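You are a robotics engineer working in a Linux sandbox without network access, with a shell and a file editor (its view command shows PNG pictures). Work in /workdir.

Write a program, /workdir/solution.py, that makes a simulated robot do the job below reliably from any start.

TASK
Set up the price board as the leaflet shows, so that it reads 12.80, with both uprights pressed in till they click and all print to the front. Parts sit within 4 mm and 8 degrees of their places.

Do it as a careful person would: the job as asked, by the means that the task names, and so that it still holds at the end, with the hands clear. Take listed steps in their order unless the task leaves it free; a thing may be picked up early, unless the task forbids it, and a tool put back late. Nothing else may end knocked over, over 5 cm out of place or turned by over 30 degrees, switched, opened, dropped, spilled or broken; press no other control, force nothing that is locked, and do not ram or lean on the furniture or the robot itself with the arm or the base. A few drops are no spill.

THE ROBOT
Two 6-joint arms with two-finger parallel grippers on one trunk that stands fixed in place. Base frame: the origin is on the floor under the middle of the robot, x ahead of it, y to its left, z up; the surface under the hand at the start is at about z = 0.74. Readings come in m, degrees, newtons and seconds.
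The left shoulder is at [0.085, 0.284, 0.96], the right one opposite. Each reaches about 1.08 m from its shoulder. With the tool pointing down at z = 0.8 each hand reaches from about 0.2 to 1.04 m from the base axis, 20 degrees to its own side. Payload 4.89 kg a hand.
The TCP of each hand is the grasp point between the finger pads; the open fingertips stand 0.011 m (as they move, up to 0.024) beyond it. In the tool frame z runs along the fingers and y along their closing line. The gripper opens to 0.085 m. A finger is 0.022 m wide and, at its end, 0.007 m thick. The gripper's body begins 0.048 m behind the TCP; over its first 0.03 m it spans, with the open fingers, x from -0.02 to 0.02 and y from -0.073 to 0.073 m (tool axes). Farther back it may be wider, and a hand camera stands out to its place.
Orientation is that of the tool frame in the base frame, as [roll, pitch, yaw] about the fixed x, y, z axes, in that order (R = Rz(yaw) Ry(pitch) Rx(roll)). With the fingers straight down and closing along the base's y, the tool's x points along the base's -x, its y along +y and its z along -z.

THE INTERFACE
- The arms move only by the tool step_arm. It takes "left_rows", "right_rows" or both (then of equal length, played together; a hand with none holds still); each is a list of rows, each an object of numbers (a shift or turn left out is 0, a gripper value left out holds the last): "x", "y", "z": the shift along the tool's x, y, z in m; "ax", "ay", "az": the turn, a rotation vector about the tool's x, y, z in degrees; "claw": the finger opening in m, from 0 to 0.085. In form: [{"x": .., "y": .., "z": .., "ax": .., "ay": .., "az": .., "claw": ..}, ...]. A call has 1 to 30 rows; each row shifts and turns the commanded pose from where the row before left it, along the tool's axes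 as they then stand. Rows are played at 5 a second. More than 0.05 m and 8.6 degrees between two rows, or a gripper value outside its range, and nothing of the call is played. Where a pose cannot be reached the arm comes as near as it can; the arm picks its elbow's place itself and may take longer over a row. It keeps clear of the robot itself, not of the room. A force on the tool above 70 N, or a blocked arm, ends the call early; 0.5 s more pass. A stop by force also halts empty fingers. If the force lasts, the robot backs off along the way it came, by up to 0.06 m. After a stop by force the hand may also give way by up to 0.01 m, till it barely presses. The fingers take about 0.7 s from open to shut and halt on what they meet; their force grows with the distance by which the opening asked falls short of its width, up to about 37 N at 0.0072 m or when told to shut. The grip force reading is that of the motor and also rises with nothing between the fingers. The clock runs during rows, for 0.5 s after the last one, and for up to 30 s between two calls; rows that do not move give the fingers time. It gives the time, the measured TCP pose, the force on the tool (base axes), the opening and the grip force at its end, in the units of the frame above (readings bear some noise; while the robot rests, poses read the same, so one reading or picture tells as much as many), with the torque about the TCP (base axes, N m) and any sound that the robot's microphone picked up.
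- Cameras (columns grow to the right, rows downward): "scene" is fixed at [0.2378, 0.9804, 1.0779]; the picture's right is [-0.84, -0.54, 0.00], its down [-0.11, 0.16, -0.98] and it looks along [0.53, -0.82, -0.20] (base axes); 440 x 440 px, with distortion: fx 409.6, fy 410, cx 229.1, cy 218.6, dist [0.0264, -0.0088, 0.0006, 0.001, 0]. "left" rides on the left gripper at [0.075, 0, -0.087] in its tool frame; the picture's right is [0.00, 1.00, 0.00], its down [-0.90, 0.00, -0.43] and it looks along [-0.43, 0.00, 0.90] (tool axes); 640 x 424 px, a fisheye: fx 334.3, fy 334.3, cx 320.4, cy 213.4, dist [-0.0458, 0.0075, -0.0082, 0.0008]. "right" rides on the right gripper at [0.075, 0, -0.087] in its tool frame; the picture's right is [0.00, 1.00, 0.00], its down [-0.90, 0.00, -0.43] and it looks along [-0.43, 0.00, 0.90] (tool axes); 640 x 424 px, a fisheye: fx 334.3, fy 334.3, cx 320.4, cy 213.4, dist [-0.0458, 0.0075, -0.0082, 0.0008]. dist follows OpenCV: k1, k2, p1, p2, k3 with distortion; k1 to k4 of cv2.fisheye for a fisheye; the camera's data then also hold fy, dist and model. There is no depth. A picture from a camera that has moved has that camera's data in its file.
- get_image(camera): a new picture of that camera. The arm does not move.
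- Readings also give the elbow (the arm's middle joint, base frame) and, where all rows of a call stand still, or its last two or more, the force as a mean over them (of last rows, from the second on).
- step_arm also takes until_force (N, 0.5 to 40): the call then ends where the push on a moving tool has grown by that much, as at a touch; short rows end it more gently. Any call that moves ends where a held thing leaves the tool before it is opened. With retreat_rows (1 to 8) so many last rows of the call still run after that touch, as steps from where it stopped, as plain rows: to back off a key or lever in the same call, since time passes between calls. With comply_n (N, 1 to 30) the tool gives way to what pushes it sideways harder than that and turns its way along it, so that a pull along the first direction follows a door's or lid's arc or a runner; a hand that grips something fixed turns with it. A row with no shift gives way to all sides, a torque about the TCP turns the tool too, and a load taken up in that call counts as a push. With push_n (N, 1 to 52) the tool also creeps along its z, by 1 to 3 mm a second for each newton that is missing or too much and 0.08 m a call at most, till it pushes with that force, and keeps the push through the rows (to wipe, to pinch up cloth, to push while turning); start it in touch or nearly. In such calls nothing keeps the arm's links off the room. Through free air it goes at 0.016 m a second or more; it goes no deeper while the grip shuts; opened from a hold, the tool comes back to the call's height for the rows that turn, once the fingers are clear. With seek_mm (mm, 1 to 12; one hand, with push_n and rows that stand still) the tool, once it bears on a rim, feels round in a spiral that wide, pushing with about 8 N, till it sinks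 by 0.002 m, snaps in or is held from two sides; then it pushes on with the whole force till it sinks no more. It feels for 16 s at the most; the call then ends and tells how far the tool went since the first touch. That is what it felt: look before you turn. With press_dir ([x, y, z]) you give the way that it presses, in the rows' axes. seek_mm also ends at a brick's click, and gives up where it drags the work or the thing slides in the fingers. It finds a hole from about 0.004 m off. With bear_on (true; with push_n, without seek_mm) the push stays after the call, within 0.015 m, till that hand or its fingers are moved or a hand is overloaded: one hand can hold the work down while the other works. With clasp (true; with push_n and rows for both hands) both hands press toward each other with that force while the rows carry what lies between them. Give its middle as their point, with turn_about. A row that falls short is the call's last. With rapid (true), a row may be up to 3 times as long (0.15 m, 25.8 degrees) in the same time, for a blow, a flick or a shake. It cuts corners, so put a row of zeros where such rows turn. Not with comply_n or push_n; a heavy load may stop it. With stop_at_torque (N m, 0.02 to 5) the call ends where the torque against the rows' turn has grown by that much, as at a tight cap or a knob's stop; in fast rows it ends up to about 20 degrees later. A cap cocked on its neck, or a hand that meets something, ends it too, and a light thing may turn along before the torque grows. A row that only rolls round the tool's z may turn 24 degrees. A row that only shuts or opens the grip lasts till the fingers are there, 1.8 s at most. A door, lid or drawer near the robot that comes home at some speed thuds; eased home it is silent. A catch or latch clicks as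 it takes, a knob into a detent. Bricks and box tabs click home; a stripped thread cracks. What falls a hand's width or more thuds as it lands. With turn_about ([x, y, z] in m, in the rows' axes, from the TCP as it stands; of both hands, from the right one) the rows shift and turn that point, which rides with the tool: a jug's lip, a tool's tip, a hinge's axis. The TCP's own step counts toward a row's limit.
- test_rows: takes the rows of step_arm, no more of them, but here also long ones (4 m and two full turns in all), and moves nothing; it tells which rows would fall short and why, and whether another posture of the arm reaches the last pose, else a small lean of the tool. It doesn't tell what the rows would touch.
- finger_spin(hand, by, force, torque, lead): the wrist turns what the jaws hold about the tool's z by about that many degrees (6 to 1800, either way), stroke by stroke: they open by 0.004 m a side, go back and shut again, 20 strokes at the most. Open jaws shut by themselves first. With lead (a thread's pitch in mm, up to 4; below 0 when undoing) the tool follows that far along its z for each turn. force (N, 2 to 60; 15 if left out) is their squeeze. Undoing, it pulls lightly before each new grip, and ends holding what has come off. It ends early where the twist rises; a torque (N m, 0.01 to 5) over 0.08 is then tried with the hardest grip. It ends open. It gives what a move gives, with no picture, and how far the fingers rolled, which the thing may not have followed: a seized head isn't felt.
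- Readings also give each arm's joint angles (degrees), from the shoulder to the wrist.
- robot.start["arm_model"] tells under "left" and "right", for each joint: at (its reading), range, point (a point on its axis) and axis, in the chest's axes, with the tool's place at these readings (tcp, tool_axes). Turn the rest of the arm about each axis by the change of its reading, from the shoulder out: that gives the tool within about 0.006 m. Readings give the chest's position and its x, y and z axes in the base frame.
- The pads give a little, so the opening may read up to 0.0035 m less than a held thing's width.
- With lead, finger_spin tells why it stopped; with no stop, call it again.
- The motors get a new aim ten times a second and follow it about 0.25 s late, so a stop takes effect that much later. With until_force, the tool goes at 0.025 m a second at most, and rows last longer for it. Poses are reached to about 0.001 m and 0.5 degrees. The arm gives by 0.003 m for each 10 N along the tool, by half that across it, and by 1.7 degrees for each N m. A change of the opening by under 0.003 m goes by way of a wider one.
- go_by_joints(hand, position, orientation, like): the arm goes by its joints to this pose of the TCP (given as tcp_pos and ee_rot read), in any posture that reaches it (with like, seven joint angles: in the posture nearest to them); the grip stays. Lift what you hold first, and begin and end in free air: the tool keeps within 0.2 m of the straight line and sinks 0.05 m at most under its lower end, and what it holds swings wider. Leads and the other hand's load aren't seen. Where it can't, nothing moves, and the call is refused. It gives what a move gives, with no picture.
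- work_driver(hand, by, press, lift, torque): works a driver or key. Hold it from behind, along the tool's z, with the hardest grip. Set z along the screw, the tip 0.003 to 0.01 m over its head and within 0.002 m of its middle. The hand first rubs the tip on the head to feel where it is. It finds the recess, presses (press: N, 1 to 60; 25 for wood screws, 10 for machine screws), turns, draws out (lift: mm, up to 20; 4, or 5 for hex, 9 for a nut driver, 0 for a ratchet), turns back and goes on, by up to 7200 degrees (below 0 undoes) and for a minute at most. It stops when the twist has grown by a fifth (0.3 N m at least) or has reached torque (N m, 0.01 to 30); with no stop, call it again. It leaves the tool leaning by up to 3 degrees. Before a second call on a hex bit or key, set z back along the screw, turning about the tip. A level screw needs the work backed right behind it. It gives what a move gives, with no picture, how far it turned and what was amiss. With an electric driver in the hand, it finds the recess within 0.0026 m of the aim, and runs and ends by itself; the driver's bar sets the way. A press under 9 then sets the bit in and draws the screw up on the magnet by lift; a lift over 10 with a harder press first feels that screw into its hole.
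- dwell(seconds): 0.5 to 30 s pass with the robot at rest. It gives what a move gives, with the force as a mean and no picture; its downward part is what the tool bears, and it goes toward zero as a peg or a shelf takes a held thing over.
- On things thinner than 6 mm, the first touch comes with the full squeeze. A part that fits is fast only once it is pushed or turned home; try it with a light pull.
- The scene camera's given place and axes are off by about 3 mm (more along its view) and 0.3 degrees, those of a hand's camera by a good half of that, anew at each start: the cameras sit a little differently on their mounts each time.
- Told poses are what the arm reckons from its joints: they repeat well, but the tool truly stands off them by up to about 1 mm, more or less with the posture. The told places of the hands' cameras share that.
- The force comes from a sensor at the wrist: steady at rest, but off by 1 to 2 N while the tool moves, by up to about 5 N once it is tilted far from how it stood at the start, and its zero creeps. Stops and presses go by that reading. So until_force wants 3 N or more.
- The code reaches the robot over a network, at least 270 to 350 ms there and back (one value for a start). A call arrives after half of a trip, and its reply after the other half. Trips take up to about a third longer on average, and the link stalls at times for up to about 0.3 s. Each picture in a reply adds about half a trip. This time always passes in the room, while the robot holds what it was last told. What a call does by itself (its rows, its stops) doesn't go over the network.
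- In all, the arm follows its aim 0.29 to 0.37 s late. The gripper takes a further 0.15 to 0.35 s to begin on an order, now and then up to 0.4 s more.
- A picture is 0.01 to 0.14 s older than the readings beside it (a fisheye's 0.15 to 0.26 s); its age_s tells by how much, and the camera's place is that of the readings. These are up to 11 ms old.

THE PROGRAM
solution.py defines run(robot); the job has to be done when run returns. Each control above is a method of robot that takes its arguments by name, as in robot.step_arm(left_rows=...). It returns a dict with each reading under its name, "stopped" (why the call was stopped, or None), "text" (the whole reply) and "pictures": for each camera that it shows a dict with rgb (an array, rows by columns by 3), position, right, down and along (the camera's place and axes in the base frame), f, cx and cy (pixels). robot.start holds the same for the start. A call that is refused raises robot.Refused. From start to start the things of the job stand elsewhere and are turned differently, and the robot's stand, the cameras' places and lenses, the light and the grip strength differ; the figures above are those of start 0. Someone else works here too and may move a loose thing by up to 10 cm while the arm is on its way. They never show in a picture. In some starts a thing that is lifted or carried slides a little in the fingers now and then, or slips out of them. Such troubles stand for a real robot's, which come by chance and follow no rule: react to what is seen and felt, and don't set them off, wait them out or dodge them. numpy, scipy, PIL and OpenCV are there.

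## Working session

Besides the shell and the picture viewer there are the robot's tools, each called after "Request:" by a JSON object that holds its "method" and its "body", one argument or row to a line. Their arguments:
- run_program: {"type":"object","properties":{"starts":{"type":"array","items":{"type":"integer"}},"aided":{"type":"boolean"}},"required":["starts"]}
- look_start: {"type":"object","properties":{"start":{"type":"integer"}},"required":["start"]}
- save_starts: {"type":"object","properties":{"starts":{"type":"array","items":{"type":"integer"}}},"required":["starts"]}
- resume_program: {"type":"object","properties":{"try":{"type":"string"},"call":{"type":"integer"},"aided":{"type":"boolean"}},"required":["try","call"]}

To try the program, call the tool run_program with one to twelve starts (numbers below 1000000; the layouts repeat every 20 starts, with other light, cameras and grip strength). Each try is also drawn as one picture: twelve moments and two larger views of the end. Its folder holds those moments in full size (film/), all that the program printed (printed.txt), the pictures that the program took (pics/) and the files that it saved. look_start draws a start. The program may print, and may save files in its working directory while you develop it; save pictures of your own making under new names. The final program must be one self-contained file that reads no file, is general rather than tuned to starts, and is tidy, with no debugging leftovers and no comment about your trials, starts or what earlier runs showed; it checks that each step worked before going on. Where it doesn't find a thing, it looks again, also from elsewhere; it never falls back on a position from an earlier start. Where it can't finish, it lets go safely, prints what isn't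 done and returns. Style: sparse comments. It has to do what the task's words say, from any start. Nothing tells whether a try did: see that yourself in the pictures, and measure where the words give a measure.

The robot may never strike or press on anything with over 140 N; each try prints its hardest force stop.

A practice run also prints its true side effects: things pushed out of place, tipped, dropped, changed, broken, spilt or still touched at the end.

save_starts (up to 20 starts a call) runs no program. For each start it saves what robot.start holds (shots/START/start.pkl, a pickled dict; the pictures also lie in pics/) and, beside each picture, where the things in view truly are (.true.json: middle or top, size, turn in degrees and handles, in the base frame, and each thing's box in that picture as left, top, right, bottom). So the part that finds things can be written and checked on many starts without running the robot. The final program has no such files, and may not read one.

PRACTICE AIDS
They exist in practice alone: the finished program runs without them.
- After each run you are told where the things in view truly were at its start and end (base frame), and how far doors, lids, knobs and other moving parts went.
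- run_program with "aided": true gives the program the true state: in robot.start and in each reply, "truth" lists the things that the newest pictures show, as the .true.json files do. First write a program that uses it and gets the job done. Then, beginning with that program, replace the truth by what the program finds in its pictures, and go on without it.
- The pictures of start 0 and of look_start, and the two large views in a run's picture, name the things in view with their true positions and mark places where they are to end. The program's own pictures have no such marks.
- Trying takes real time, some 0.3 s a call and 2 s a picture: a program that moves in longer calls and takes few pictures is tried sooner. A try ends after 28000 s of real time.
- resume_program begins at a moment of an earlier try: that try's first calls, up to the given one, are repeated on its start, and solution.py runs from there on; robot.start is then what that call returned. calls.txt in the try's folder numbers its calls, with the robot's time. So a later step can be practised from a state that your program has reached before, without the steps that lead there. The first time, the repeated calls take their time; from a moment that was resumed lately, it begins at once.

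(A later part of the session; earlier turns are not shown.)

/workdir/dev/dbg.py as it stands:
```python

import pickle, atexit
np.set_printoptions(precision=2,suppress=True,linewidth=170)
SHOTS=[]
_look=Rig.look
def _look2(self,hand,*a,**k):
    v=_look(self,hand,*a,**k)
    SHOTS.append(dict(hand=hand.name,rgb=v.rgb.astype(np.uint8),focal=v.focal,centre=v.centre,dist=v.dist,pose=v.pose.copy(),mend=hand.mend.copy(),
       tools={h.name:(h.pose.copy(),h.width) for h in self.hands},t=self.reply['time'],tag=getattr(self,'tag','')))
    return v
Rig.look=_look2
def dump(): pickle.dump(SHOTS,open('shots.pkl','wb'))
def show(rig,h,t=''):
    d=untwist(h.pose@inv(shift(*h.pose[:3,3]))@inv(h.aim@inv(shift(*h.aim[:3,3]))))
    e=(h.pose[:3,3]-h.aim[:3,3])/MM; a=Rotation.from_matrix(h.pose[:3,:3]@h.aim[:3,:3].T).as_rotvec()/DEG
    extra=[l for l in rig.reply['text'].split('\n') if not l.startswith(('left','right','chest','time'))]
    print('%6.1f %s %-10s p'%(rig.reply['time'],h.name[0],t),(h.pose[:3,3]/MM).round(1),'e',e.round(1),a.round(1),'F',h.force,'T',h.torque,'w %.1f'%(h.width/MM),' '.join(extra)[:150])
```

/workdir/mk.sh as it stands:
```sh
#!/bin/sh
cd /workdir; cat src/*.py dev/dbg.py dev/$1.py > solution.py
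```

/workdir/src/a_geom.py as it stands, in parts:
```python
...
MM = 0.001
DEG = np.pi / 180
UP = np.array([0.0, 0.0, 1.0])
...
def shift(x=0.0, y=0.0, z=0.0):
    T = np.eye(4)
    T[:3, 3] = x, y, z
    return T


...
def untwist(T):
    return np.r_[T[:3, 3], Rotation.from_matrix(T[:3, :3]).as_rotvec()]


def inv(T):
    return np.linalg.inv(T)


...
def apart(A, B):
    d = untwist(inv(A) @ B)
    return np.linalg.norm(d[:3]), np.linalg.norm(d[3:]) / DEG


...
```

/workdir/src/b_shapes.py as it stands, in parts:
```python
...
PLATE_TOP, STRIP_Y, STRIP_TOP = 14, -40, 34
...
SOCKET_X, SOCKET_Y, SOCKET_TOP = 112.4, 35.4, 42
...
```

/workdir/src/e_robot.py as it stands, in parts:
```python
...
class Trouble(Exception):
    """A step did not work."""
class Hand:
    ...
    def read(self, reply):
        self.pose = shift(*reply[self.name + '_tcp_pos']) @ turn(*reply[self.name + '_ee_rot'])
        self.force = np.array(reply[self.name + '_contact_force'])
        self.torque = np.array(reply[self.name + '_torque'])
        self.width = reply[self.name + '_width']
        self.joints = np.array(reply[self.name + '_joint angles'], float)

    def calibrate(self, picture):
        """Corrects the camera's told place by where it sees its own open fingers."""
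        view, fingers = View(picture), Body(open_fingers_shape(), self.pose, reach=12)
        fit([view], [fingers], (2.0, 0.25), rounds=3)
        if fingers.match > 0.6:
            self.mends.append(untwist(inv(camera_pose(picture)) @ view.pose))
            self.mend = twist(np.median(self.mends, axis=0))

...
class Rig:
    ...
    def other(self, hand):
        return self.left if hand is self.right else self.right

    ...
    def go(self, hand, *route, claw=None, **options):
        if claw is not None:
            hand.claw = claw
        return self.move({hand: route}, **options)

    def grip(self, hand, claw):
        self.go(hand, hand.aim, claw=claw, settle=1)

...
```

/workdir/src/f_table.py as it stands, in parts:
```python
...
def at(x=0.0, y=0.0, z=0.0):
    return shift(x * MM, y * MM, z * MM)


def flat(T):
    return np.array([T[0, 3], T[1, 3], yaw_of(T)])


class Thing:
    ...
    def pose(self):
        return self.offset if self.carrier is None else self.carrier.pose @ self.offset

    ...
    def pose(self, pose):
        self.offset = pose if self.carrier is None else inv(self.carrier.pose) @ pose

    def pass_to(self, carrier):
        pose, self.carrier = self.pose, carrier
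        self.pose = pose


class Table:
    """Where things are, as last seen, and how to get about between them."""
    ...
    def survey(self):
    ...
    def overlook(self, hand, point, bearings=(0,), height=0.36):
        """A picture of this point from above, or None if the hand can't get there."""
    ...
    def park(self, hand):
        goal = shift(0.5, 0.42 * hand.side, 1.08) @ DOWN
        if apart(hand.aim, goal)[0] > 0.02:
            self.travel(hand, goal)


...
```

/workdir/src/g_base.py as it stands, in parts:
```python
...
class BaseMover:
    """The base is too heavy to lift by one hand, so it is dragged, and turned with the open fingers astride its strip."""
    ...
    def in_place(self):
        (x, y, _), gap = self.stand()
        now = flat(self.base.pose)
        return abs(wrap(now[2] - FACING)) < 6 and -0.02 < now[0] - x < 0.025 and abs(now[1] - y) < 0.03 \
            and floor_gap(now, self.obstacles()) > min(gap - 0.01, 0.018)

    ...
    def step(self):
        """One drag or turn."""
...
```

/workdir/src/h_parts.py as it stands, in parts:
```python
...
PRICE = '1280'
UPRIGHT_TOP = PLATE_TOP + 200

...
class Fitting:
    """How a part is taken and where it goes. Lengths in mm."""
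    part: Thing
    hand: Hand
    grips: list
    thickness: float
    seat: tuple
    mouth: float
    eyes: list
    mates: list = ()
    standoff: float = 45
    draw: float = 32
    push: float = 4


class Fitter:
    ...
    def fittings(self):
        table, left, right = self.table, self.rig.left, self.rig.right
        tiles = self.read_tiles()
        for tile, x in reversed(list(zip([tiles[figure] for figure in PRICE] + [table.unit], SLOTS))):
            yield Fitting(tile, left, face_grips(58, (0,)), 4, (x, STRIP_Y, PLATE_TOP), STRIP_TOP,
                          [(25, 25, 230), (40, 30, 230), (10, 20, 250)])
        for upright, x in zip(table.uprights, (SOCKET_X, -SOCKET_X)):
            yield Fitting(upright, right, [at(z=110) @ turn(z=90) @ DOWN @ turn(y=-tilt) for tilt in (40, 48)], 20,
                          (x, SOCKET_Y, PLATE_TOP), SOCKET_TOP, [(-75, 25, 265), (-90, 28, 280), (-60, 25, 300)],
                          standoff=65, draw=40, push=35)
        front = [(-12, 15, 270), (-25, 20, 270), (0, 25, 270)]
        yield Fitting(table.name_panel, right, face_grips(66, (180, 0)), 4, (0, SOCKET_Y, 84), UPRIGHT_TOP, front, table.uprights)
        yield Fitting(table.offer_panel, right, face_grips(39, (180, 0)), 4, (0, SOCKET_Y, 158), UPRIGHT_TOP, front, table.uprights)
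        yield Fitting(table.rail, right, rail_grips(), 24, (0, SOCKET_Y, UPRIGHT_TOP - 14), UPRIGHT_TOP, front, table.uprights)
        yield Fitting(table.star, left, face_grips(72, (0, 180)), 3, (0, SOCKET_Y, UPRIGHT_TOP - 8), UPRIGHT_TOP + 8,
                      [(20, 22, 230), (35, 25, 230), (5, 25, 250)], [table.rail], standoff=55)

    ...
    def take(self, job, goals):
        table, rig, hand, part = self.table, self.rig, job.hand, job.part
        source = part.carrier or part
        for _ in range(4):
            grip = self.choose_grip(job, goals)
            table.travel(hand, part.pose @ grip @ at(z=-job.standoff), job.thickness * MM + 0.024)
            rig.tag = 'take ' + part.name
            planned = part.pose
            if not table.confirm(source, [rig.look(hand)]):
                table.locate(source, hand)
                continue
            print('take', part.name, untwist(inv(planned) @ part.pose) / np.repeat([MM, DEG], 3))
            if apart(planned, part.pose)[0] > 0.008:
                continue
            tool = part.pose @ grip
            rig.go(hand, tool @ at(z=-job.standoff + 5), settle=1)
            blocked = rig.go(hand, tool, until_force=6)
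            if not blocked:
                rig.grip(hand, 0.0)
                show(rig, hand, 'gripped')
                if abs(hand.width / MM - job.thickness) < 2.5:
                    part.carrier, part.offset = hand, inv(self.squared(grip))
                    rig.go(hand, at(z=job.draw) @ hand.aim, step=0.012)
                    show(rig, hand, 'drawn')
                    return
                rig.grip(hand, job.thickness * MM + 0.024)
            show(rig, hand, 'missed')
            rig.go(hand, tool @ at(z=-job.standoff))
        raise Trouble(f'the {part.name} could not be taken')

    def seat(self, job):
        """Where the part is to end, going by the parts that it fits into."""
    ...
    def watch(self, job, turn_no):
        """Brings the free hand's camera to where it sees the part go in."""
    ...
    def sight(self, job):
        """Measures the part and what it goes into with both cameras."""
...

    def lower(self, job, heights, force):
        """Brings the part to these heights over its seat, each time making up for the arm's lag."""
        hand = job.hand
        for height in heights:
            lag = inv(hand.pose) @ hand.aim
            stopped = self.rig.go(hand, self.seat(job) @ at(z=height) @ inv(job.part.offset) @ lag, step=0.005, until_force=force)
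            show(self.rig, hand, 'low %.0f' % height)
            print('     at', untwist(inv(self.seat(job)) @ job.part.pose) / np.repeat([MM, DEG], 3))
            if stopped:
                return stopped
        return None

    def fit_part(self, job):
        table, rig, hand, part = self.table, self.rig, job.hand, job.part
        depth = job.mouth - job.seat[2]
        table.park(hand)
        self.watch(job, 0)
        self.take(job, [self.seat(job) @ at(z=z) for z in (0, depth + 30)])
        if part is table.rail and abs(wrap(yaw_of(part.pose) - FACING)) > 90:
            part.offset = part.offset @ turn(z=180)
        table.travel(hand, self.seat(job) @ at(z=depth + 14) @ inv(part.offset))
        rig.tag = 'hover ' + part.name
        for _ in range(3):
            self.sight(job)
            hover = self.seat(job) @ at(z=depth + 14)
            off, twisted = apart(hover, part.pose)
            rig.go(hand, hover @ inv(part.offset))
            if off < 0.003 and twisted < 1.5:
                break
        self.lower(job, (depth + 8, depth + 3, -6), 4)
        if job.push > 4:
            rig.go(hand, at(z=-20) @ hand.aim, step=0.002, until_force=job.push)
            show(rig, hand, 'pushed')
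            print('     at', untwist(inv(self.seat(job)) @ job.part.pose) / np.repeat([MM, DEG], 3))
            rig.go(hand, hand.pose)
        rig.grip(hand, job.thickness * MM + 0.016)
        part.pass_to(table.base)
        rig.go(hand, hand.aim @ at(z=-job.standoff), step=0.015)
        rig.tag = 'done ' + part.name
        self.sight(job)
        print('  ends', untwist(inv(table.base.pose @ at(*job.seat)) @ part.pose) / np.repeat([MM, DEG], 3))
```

View /workdir/runs/007_start0/film.png

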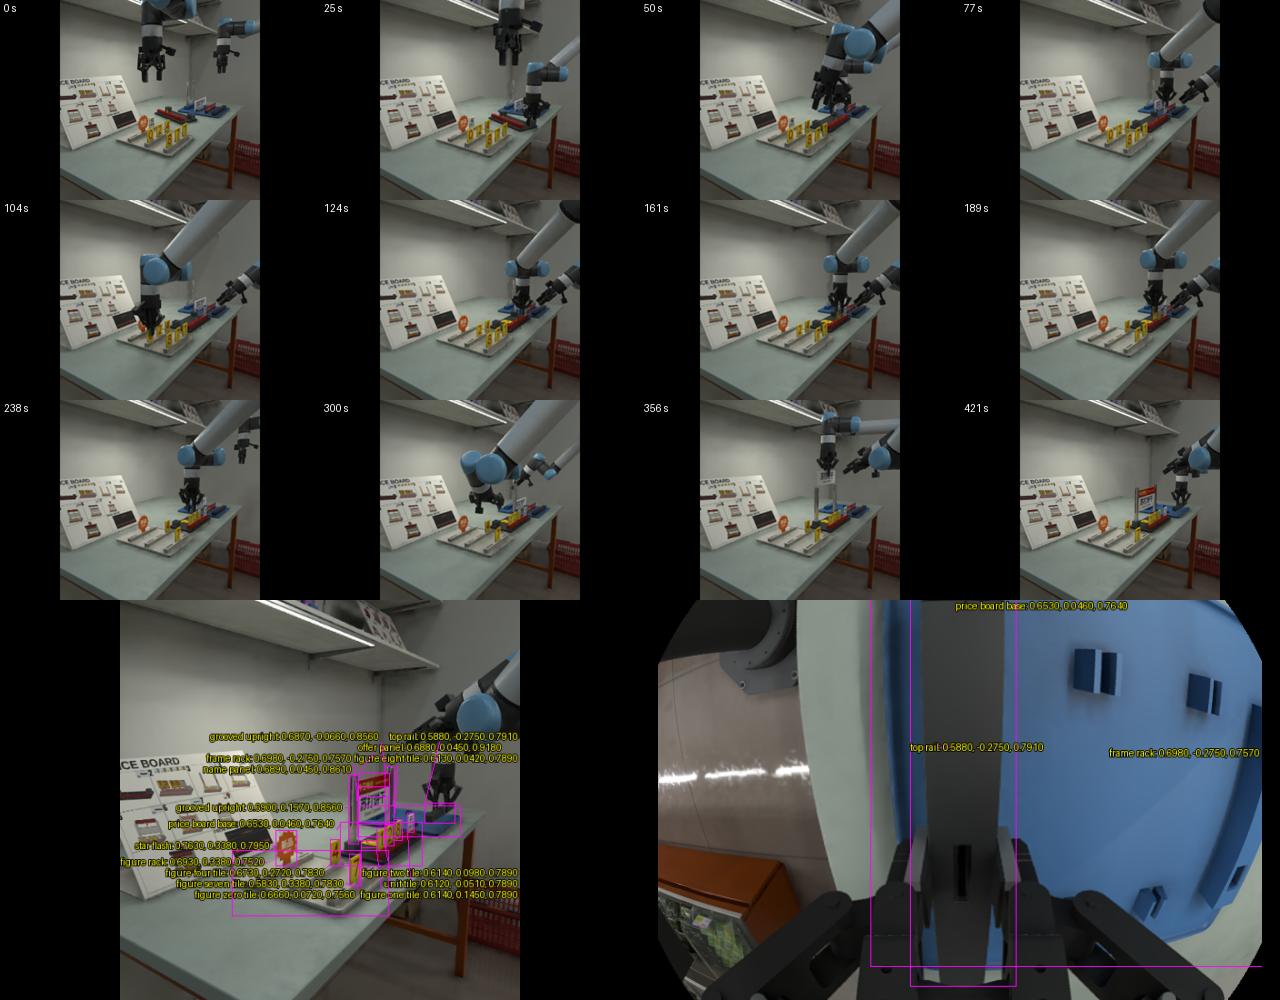

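```bash
cd /workdir; cut -c1-215 runs/007_start0/printed.txt | sed 's/the force on the tool changed.*/FORCE/' | head -125
```

```text
base [795.48 -10.87 158.55] False
base [654.4   40.29 157.31] False
base [653.02  46.35 -90.72] True
figures [0.92 0.9  0.9  0.9  0.91 0.88] [3 2 4 5 1 0]
take unit tile [-0.18 -0.18  0.32  0.05  0.02 -0.12]
  68.3 l gripped    p [763.8 271.8 808.8] e [ 0.1 -0.7  0.3] [-0.  -0.1 -0. ] F [ 0.2 -1.   0.2] T [ 0.15  0.02 -0.02] w 3.9 
  70.2 l drawn      p [763.6 271.7 840.9] e [-0.1 -0.8  0.4] [-0.  -0.1 -0. ] F [ 0.2 -0.3 -1.2] T [ 0.04  0.02 -0.01] w 3.9 
  sight base 0.88/267 unit tile 0.84/47 [-0.85 -0.32 -0.04  0.02  0.05 -0.32] sd [0.56 0.5  0.44 0.23 0.36 0.35]
  78.5 l low 28     p [612.7 -51.8 840.1] e [-0.2 -0.6  0.2] [ 0.3 -0.1 -0.2] F [ 0.1 -0.5 -0.1] T [0.08 0.   0.  ] w 3.9 
     at [-0.18  0.38 28.04  0.06  0.13 -0.1 ]
  80.3 l low 23     p [612.8 -52.  835.3] e [ 0.2 -0.8  0.4] [ 0.1  0.2 -0.3] F [-0.1 -0.5  0.5] T [ 0.07 -0.02 -0.02] w 3.9 
     at [ 0.33  0.07 23.23 -0.34 -0.17 -0.1 ]
  82.4 l low -6     p [612.3 -51.5 815. ] e [-0.1 -0.4 -0. ] [-0.1 -0.  -0.1] F [-0.5 -0.3  0.9] T [ 0.1  -0.06 -0.01] w 3.9 stopped in row 6 (left hand): FORCE
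     at [-0.06  0.05  2.93  0.16 -0.26  0.2 ]
  sight base 0.85/257 unit tile 0.90/44 [-0.2   0.1  -0.3  -0.25  0.28  0.35] sd [0.73 0.79 0.44 0.51 0.53 0.5 ]
  ends [-0.14 -0.06  2.63 -0.12 -0.    0.59]
take tile 0 [ 1.25 -0.75  0.01  0.02 -0.01 -0.01]
 103.6 l gripped    p [673.4 402.8 809.2] e [ 0.3 -0.6  0.6] [-0.  -0.2 -0.1] F [ 0.2 -0.3  0.2] T [ 0.04  0.01 -0.01] w 3.9 
 105.5 l drawn      p [672.8 402.4 841.2] e [-0.3 -1.   0.6] [-0.  -0.2 -0.1] F [ 0.1  0.  -1. ] T [-0.01  0.   -0.03] w 3.9 
  sight base 0.85/253 tile 0 0.25/13 [-6.64 -2.57  0.73 -0.43  1.    0.28] sd [0.67 0.54 1.53 0.36 1.51 0.68]
  sight base 0.86/249 tile 0 0.19/9 [-0.29  3.72 -2.49  1.43 -0.73 -0.45] sd [0.66 0.54 1.76 0.45 1.85 0.67]
  sight base 0.87/248 tile 0 0.38/21 [-0.05 -2.5   1.47 -0.46  1.07  0.04] sd [0.63 0.52 0.82 0.24 0.78 0.48]
 119.5 l low 28     p [615.4  -9.2 840.7] e [-0.3  0.3 -0.8] [ 0.2 -0.1 -0. ] F [ 0.2 -0.5  0. ] T [ 0.06  0.03 -0.02] w 0.0 
     at [ 0.15  0.31 28.26  0.04  0.1  -0.01]
 121.3 l low 23     p [615.6  -9.3 834.8] e [ 0.2 -0.1 -1.5] [ 0.   0.3 -0. ] F [-0.3 -0.3  0.3] T [ 0.04 -0.04 -0.01] w 0.0 
     at [ 0.55  0.08 22.34 -0.36 -0.2  -0.02]
 123.9 l low -6     p [615.4  -8.1 806.9] e [ 0.3  0.8 -1. ] [ 0.1  0.2 -0. ] F [-0.3 -0.2 -0.2] T [ 0.02 -0.04 -0.02] w 0.0 
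     at [-0.94  0.18 -5.54  0.04  0.1  -0.01]
  sight base 0.84/252 tile 0 0.35/16 [-0.69  2.72 -0.23 -1.82 -0.24 -0.08] sd [1.14 1.25 2.28 1.08 1.25 0.48]
  ends [-1.7   3.59 -5.76 -1.79 -0.13 -0.04]
take tile 8 [ 0.16 -0.06  0.19 -0.01  0.01  0.14]
 144.8 l gripped    p [583.5 403.9 808.8] e [0.4 0.5 0. ] [-0.   0.1 -0.1] F [ 0.7 -0.6  0. ] T [ 0.08 -0.03 -0.01] w 3.9 
 146.7 l drawn      p [583.6 404.  841.1] e [0.5 0.6 0.3] [-0.   0.2 -0.1] F [-0.8 -0.7 -1. ] T [ 0.09 -0.13 -0.02] w 3.9 
  sight base 0.84/254 tile 8 0.67/36 [ 0.19 -0.12 -0.22  0.06 -0.34 -0.35] sd [0.58 0.47 0.48 0.23 0.36 0.35]
 155.6 l low 28     p [614.1  43.  841. ] e [0.  0.5 0.1] [ 0.   0.1 -0. ] F [-0.5 -0.3 -0.2] T [ 0.03 -0.06  0.  ] w 3.9 
     at [-0.57  0.51 28.75  0.13  0.12 -0.01]
 157.4 l low 23     p [613.9  43.  835.1] e [ 0.2  0.9 -0. ] [ 0.1  0.  -0. ] F [ 0.5 -0.2 -0.2] T [ 0.02  0.06 -0.01] w 3.9 
     at [-0.56  0.29 22.85  0.13  0.12 -0.01]
 159.0 l low -6     p [613.8  42.5 827.4] e [ 0.1  0.6 -0. ] [ 0.2 -0.  -0. ] F [-0.4 -1.1 -0.1] T [ 0.14  0.02 -0.03] w 3.9 stopped in row 4 (left hand): FORCE
     at [-0.06  0.16 15.15  0.13  0.12 -0.01]
  sight base 0.81/257 tile 8 0.56/30 [-0.1  -0.08  2.34 -0.12  1.03  0.58] sd [0.72 0.7  0.54 0.41 0.84 0.63]
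  ends [ 0.05  0.02 17.49  0.01  1.15  0.57]
take tile 2 [-1.5  -0.01  0.22 -0.    0.02  0.04]
 180.4 l gripped    p [673.3 339.2 809.5] e [0.2 0.2 0.5] [-0.2  0.  -0.1] F [ 0.5  0.2 -0.1] T [-0.02 -0.03  0.  ] w 3.9 
 182.3 l drawn      p [673.3 339.2 841.1] e [0.2 0.2 0.1] [-0.2  0.  -0.1] F [ 0.3 -0.3 -1.2] T [ 0.05  0.04 -0.03] w 3.9 
  sight base 0.80/234 tile 2 0.78/43 [ 0.34 -0.19 -0.46  0.02  0.37 -0.4 ] sd [0.58 0.47 0.44 0.24 0.39 0.38]
 190.7 l low 28     p [614.9  99.2 840.5] e [ 0.3  0.2 -0.1] [ 0.2  0.2 -0.1] F [-0.1 -0.8 -0.7] T [ 0.1  -0.02 -0.02] w 3.9 
     at [ 0.25  0.48 27.95  0.07  0.24 -0.06]
 192.2 l low 23     p [613.8 100.1 836.3] e [-0.4  0.6  0.7] [ 0.  -0.1 -0.2] F [ 0.3 -0.4 -1.2] T [ 0.05  0.03 -0.01] w 3.9 
     at [-0.23 -0.34 23.76  0.38 -0.16 -0.05]
 194.3 l low -6     p [614.6  99.9 815.7] e [-0.2  0.6 -0.1] [ 0.2 -0.2 -0.2] F [ 0.2 -0.7  0.6] T [ 0.11 -0.01 -0.03] w 3.9 stopped in row 6 (left hand): FORCE
     at [-0.33  0.17  3.15  0.17  0.14 -0.05]
  sight base 0.75/234 tile 2 0.85/40 [-0.25 -0.32 -0.6  -0.22  0.44  0.04] sd [0.75 0.76 0.43 0.53 0.57 0.48]
  ends [-0.21 -0.56  2.54 -0.44  0.29  0.04]
take tile 1 [ 0.44 -0.2   0.31 -0.05  0.    0.02]
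 215.7 l gripped    p [583.2 272.8 809.2] e [ 0.1  0.4 -0. ] [-0.3  0.1 -0.1] F [ 1.4 -0.9  0. ] T [ 0.14 -0.05  0.  ] w 3.9 
 217.6 l drawn      p [582.9 272.4 841.6] e [-0.2  0.   0.4] [-0.3  0.3 -0.1] F [-0.4 -1.1 -1. ] T [ 0.16 -0.05 -0.02] w 3.9 
  sight base 0.68/160 tile 1 0.74/40 [ 0.17  0.19 -0.45 -0.07  0.25  0.49] sd [0.59 0.49 0.45 0.25 0.38 0.36]
 225.3 l low 28     p [614.4 145.2 841.6] e [-0.  -0.   0.6] [-0.2  0.3 -0.2] F [-0.1 -0.2 -0.2] T [ 0.02 -0.01  0.  ] w 3.9 
     at [ 0.37 -0.39 28.97 -0.03 -0.28 -0.1 ]
 227.1 l low 23     p [614.6 145.  835.2] e [-0.2 -0.3  0.2] [0.1 0.1 0.1] F [ 0.3 -0.5 -0.1] T [ 0.04  0.04 -0.01] w 3.9 
     at [-0.05 -0.01 22.56  0.18  0.32  0.29]
 229.2 l low -6     p [614.8 145.5 815.2] e [-0.2 -0.   0. ] [ 0.1  0.4 -0.2] F [ 0.4 -1.   1. ] T [ 0.09 -0.06  0.  ] w 3.9 stopped in row 6 (left hand): FORCE
     at [-0.23 -0.32  2.56 -0.22  0.02 -0.21]
  sight base 0.61/155 tile 1 0.77/36 [-0.1  -0.13 -0.08 -0.16  0.02 -0.41] sd [0.77 0.82 0.46 0.56 0.56 0.59]
  ends [-0.38 -0.61  2.45 -0.39  0.03 -0.49]
take upright [ 0.82  0.84  0.44  0.03 -0.01  0.07]
 252.8 r gripped    p [ 807.7 -223.9  861.4] e [0.5 1.3 0.6] [-0.1  0.3  0.4] F [-1.3 -2.4 -0.6] T [ 0.02 -0.16  0.08] w 20.0 
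 254.9 r drawn      p [ 807.5 -223.6  901.4] e [0.3 1.6 0.6] [0.1 0.3 0.4] F [-1.2 -1.2 -2.5] T [ 0.15 -0.19  0.1 ] w 20.0 
  sight base 0.93/154 upright 0.98/65 [ 1.    0.12  2.93  0.14 -0.34 -0.01] sd [0.6  0.56 0.56 0.28 0.17 0.54]
  sight base 0.91/155 upright 0.97/64 [-0.14  0.   -0.75  0.12  0.05  0.03] sd [0.6  0.56 0.54 0.27 0.17 0.55]
 265.6 r low 36     p [687.2 -65.4 898.1] e [-0.1  2.2  0.4] [0.3 0.1 0.2] F [-0.9 -0.9 -2. ] T [ 0.11 -0.14  0.09] w 20.0 
     at [-1.41 -0.18 35.98 -0.05  0.14 -0.15]
 267.4 r low 31     p [687.4 -67.2 893. ] e [-0.   1.6  0.2] [ 0.  -0.2  0.1] F [-1.1 -1.1 -2.1] T [ 0.15 -0.16  0.1 ] w 20.0 
     at [ 1.11  0.59 30.88  0.25 -0.25 -0.07]
 269.7 r low -6     p [687.  -66.5 867.3] e [-0.5  1.8  0.1] [-0.1 -0.3  0.1] F [-1.1 -1.  -3.2] T [ 0.2  -0.17  0.11] w 20.0 heard: snap stopped in row 8 (right hand): FORCE
     at [ 0.28  0.08  5.18  0.25 -0.17 -0.1 ]
 273.1 r pushed     p [686.9 -66.5 862.8] e [0. 0. 0.] [0. 0. 0.] F [-3.2 -3.3 25.3] T [-0.02 -0.34  0.11] w 20.0 
     at [ 0.15  1.1   0.69  0.85 -0.1  -0.24]
  sight base 0.92/171 upright 0.93/79 [-0.16 -1.38 -0.   -1.07  0.12  0.11] sd [0.63 0.66 3.   0.22 0.14 0.71]
  ends [-0.06 -0.43  0.65 -0.19 -0.   -0.14]
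take upright [ 0.2  -0.31  0.16  0.02 -0.01  0.02]
 297.6 r gripped    p [ 805.4 -325.5  860.7] e [-1.6 -0.1 -0.3] [ 0.2  0.1 -0. ] F [-0.9 -1.2 -1.2] T [ 0.11 -0.13  0.09] w 20.0 
 299.7 r drawn      p [ 805.6 -325.9  900.7] e [-1.4 -0.5 -0.3] [ 0.2  0.1 -0.1] F [-1.5 -1.4 -2.1] T [ 0.17 -0.23  0.11] w 20.0 
  sight base 0.84/125 upright 0.97/63 [ 0.5   1.58  1.36  0.28 -0.11  0.02] sd [0.61 0.57 0.55 0.28 0.17 0.56]
  sight base 0.85/127 upright 0.98/65 [ 0.36  0.15 -0.62 -0.09  0.03 -0.06] sd [0.61 0.56 0.58 0.28 0.16 0.55]
 311.9 r low 36     p [687.6 157.4 899.5] e [-0.5  0.2  0.5] [-0.1 -0.1 -0.1] F [-0.8 -0.9 -1.6] T [ 0.12 -0.09  0.1 ] w 20.0 
     at [ 0.32 -0.58 36.03  0.06 -0.03 -0.06]
 313.7 r low 31     p [688.7 158.1 894.8] e [-0.1  0.6  0.9] [-0.1 -0.2 -0.2] F [-1.  -1.1 -1.9] T [ 0.13 -0.14  0.1 ] w 20.0 
     at [-0.39  0.49 31.32  0.06 -0.03 -0.06]
 315.2 r low -6     p [689.  158.  889.1] e [0.3 0.6 0. ] [-0.1 -0.1 -0.3] F [-1.1 -1.2 -2.5] T [ 0.15 -0.2   0.09] w 20.0 stopped in row 4 (right hand): FORCE
     at [-0.28  0.58 25.62 -0.04 -0.03 -0.16]
 318.6 r pushed     p [688.7 157.2 869.6] e [-0.  -0.2  0.5] [ 0.2  0.1 -0.2] F [-1.  -1.4 -1.6] T [ 0.06 -0.17  0.09] w 20.0 
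     at [-0.03 -0.17  6.12 -0.24  0.28 -0.1 ]
  sight base 0.81/117 upright 0.93/82 [-0.28  0.38 -0.    0.02 -0.32 -0.06] sd [0.66 0.66 3.   0.23 0.13 0.74]
  ends [-0.39 -0.26  6.22 -0.2  -0.05 -0.21]
take name panel [-0.53  0.16  0.01  0.01  0.    0.03]
 344.0 r gripped    p [ 729. -275.  815.] e [-1.1  0.1  0.1] [ 0.3 -0.3 -0.3] F [ 2.2 -0.3  0.1] T [ 0.05 -0.2   0.06] w 3.9 
 346.0 r drawn      p [ 727.9 -274.9  846.4] e [-2.2  0.2 -0.5] [ 0.   0.1 -0.3] F [-0.3 -0.5 -1.3] T [ 0.08 -0.06  0.  ] w 3.9 
  sight base 0.82/102 upright 0.77/27 upright 0.95/39 name panel 0.90/63 [ 0.32 -0.13  0.27 -0.03 -0.26  0.14] sd [0.79 0.49 0.54 0.57 0.19 0.17]
 356.0 r low 138    p [ 689.3   45.4 1027.3] e [-0.7  0.4 -0.1] [ 0.3  0.  -0.1] F [-0.1 -0.2 -0.4] T [ 0.05 -0.03  0.01] w 3.9 
     at [ -0.78   0.05 137.8   -0.05   0.43   0.41]
 357.6 r low 133    p [ 689.1   45.2 1022.9] e [-0.8  0.4  0.3] [ 0.2 -0.2 -0.2] F [ 0.2 -0.7 -0.1] T [0.11 0.01 0.03] w 3.9 
     at [  0.01   0.19 133.4    0.25  -0.07  -0.09]
 364.1 r low -6     p [688.7  45.2 891.4] e [-1.8  0.2  0. ] [ 0.1 -0.2 -0.2] F [-1.4 -0.4 -1.1] T [ 0.09  0.   -0.08] w 3.9 heard: snap stopped in row 28 (right hand): FORCE
     at [ 0.27 -1.06  1.9  -0.05 -0.07  0.01]
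  sight base 0.85/105 upright 0.82/28 upright 0.94/48 name panel 0.99/101 [-0.    0.23 -0.25  0.27  0.03 -0.25] sd [2.   0.64 0.57 0.38 0.22 0.15]
  ends [ 0.47  0.9   1.76  0.21 -0.03  0.05]
take offer panel [-0.88 -0.52  0.34  0.01 -0.   -0.14]
 384.1 r gripped    p [ 653.4 -273.2  787.8] e [-1.3  1.2 -0.3] [ 0.1  0.  -0.2] F [ 1.6 -0.6 -0.1] T [ 0.1  -0.11  0.07] w 3.9 
 386.1 r drawn      p [ 652.4 -273.   819.9] e [-2.3  1.4 -0.2] [ 0.1  0.1 -0.3] F [ 0.2 -0.3 -1.2] T [0.06 0.02 0.  ] w 3.9 
  sight base 0.84/109 upright 0.85/28 upright 0.94/31 offer panel 0.98/90 [ 1.65  0.23 -1.82  0.35  0.03  0.03] sd [0.73 0.49 0.52 0.63 0.16 0.17]
 396.2 r low 64     p [ 690.    45.9 1002.4] e [ 0.1  0.6 -0.3] [ 0.2 -0.1 -0.1] F [-0.9 -0.4 -0.1] T [ 0.07 -0.12  0.02] w 3.9 
     at [ 0.3  -0.09 63.71  0.03  0.12  0.21]
 397.8 r low 59     p [689.4  46.7 998.1] e [-0.7  1.1  0.1] [ 0.4 -0.1 -0.4] F [-0.3 -0.8 -0.3] T [ 0.15 -0.04  0.01] w 3.9 
     at [-0.5  -0.72 59.41  0.03  0.12 -0.29]
 399.9 r low -6     p [689.3  46.6 977.9] e [-1.1  1.  -0. ] [ 0.4  0.1 -0.5] F [-2.9 -0.2 -0.8] T [ 0.11 -0.02 -0.25] w 3.9 stopped in row 7 (right hand): FORCE
     at [-0.36 -1.05 39.22 -0.17  0.12 -0.39]
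  sight base 0.85/111 upright 0.87/26 upright 0.87/41 offer panel 0.45/55 [ 0.03 -0.91 -6.62  0.53  0.09 -0.6 ] sd [2.   1.14 0.98 1.57 0.73 0.16]
  ends [ 1.27  1.1  31.89  0.47  0.01  0.13]
take top rail [-0.64  2.08 -0.01 -0.   -0.   -0.08]
 419.4 r gripped    p [ 589.1 -274.   775.3] e [-1.5  1.9 -0.1] [ 0.3 -0.1 -0.1] F [ 0.  -0.9 -0.7] T [ 0.14 -0.03 -0.01] w 23.9 
 421.3 r drawn      p [ 588.8 -273.9  807.4] e [-1.8  2.  -0. ] [ 0.3 -0.1 -0.1] F [-0.7 -0.4 -1.4] T [ 0.08 -0.1   0.  ] w 23.9 
Traceback (most recent call last):
  File "solution.py", line 1339, in run
```

```bash
cd /workdir; python3 - <<'E'
s=open('src/h_parts.py').read()
s=s.replace("(x, STRIP_Y, PLATE_TOP), STRIP_TOP","(x, STRIP_Y, SEAT), STRIP_TOP").replace("(x, SOCKET_Y, PLATE_TOP), SOCKET_TOP","(x, SOCKET_Y, SEAT), SOCKET_TOP")
s=s.replace("UPRIGHT_TOP = PLATE_TOP + 200","SEAT = 16\nUPRIGHT_TOP = SEAT + 200").replace("push=35","push=22").replace("push: float = 4","push: float = 10")
s=s.replace('''            rig.go(hand, tool @ at(z=-job.standoff + 5), settle=1)
            blocked = rig.go(hand, tool, until_force=6)''','''            rig.go(hand, tool @ at(z=5 - job.standoff) @ hand.lag(), settle=1)
            blocked = rig.go(hand, tool @ hand.lag(), until_force=8)''')
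a=s.index("    def lower(self"); b=s.index("    def fit_part")
s=s[:a]+'''    def height(self, job):
        return (inv(self.seat(job)) @ job.part.pose)[2, 3] / MM

    def lower(self, job, depth):
        """Lowers the part into its seat. Tells whether it got there."""
        rig, hand = self.rig, job.hand

        def down(height, force):
            goal = self.seat(job) @ at(z=height) @ inv(job.part.offset) @ hand.lag()
            r = rig.go(hand, goal, step=0.005, until_force=force)
            print('     at', untwist(inv(self.seat(job)) @ job.part.pose) / np.repeat([MM, DEG], 3), hand.force, hand.torque)
            return r

        if down(depth + 5, 8) or not down(-8, 10):
            return False
        for force in (job.push, 14, 18):
            before = self.height(job)
            if before < 2 and force != job.push or before < 2 and job.push == 10:
                break
            rig.go(hand, at(z=-before - 8) @ hand.pose @ (hand.lag() if before > depth - 2 else np.eye(4)), step=0.003, until_force=force)
            print('     on', untwist(inv(self.seat(job)) @ job.part.pose) / np.repeat([MM, DEG], 3), hand.force, hand.torque)
            if before - self.height(job) < 2:
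                break
        return self.height(job) < 2.5

'''+s[b:]
a=s.index("        rig.tag = 'hover '"); b=s.index("        rig.grip(hand, job.thickness * MM + 0.016)")
s=s[:a]+'''        rig.tag = 'hover ' + part.name
        for attempt in range(3):
            for _ in range(3):
                if hand.width < 0.002:
                    print('LOST', part.name, part.pose[:3, 3])
                    part.pass_to(None)
                    rig.tag = 'lost ' + part.name
                    table.park(rig.other(hand))
                    hand.claw = 0.085
                    p = getattr(rig, 'lost_at', part.pose[:3, 3]) * (1, 1, 0) + UP * table.z
                    rig.go(hand, at(z=60) @ hand.aim)
                    for b in (-30, 30):
                        table.overlook(hand, p, (b, 0), 0.3)
                    part.pose = shift(2, 2, 0)
                    if part in table.uprights:
                        raise Trouble('upright lost')
                    return
                self.sight(job)
                hover = self.seat(job) @ at(z=depth + 14)
                off, twisted = apart(hover, part.pose)
                rig.go(hand, hover @ inv(part.offset) @ hand.lag())
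                if off < 0.003 and twisted < 1.5:
                    break
            if self.lower(job, depth):
                break
            print('RETRY', part.name)
            rig.go(hand, at(z=depth + 14 - self.height(job)) @ hand.aim, step=0.01)
            self.watch(job, attempt + 1)
        rig.go(hand, at(z=max(hand.force[2], 0) * 0.3) @ hand.aim)
'''+s[b:]
open('src/h_parts.py','w').write(s)
s=open('src/e_robot.py').read()
s=s.replace('''    def calibrate(self''','''    def lag(self):
        """What has to be added to a pose for the arm to get there."""
        return inv(self.pose) @ self.aim

    def calibrate(self''')
open('src/e_robot.py','w').write(s)
s=open('dev/dbg.py').read()
s+='''_take=Rig.take
def _take2(self,reply):
    before={h:h.width for h in self.hands}
    _take(self,reply)
    ex=[l.replace('the force on the tool changed by as much as was asked','FORCE').split('; the commanded')[0] for l in reply['text'].split('\\n') if not l.startswith(('left','right','chest','time')) and l.strip()]
    ex=[l for l in ex if 'FORCE' not in l]
    if ex: print('!! %.1f'%reply['time'],getattr(self,'tag',''),' | '.join(ex)[:200],[(h.pose[:3,3]/MM).round().tolist()+[round(h.width/MM,1)] for h in self.hands])
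    for h in self.hands:
        if 'left the tool' in str(reply['stopped']) and h.claw==0: self.lost_at=h.pose[:3,3]
Rig.take=_take2
'''
open('dev/dbg.py','w').write(s)
E
cat > dev/e6.py <<'E'
def run(robot):
    g=Rig(robot); t=Table(g)
    try:
        t.survey()
        m=BaseMover(t)
        for i in range(8):
            print('base',flat(t.base.pose)*[1000,1000,1], m.in_place())
            if m.in_place(): break
            m.step()
        f=Fitter(t)
        for job in f.fittings():
            f.fit_part(job)
        for h in g.hands: t.park(h)
    except Exception as e:
        import traceback; print(traceback.format_exc()[-500:])
    dump()
    print((' '*100+'\n')*22)
E
./mk.sh e6
```

```text
(no output)
```

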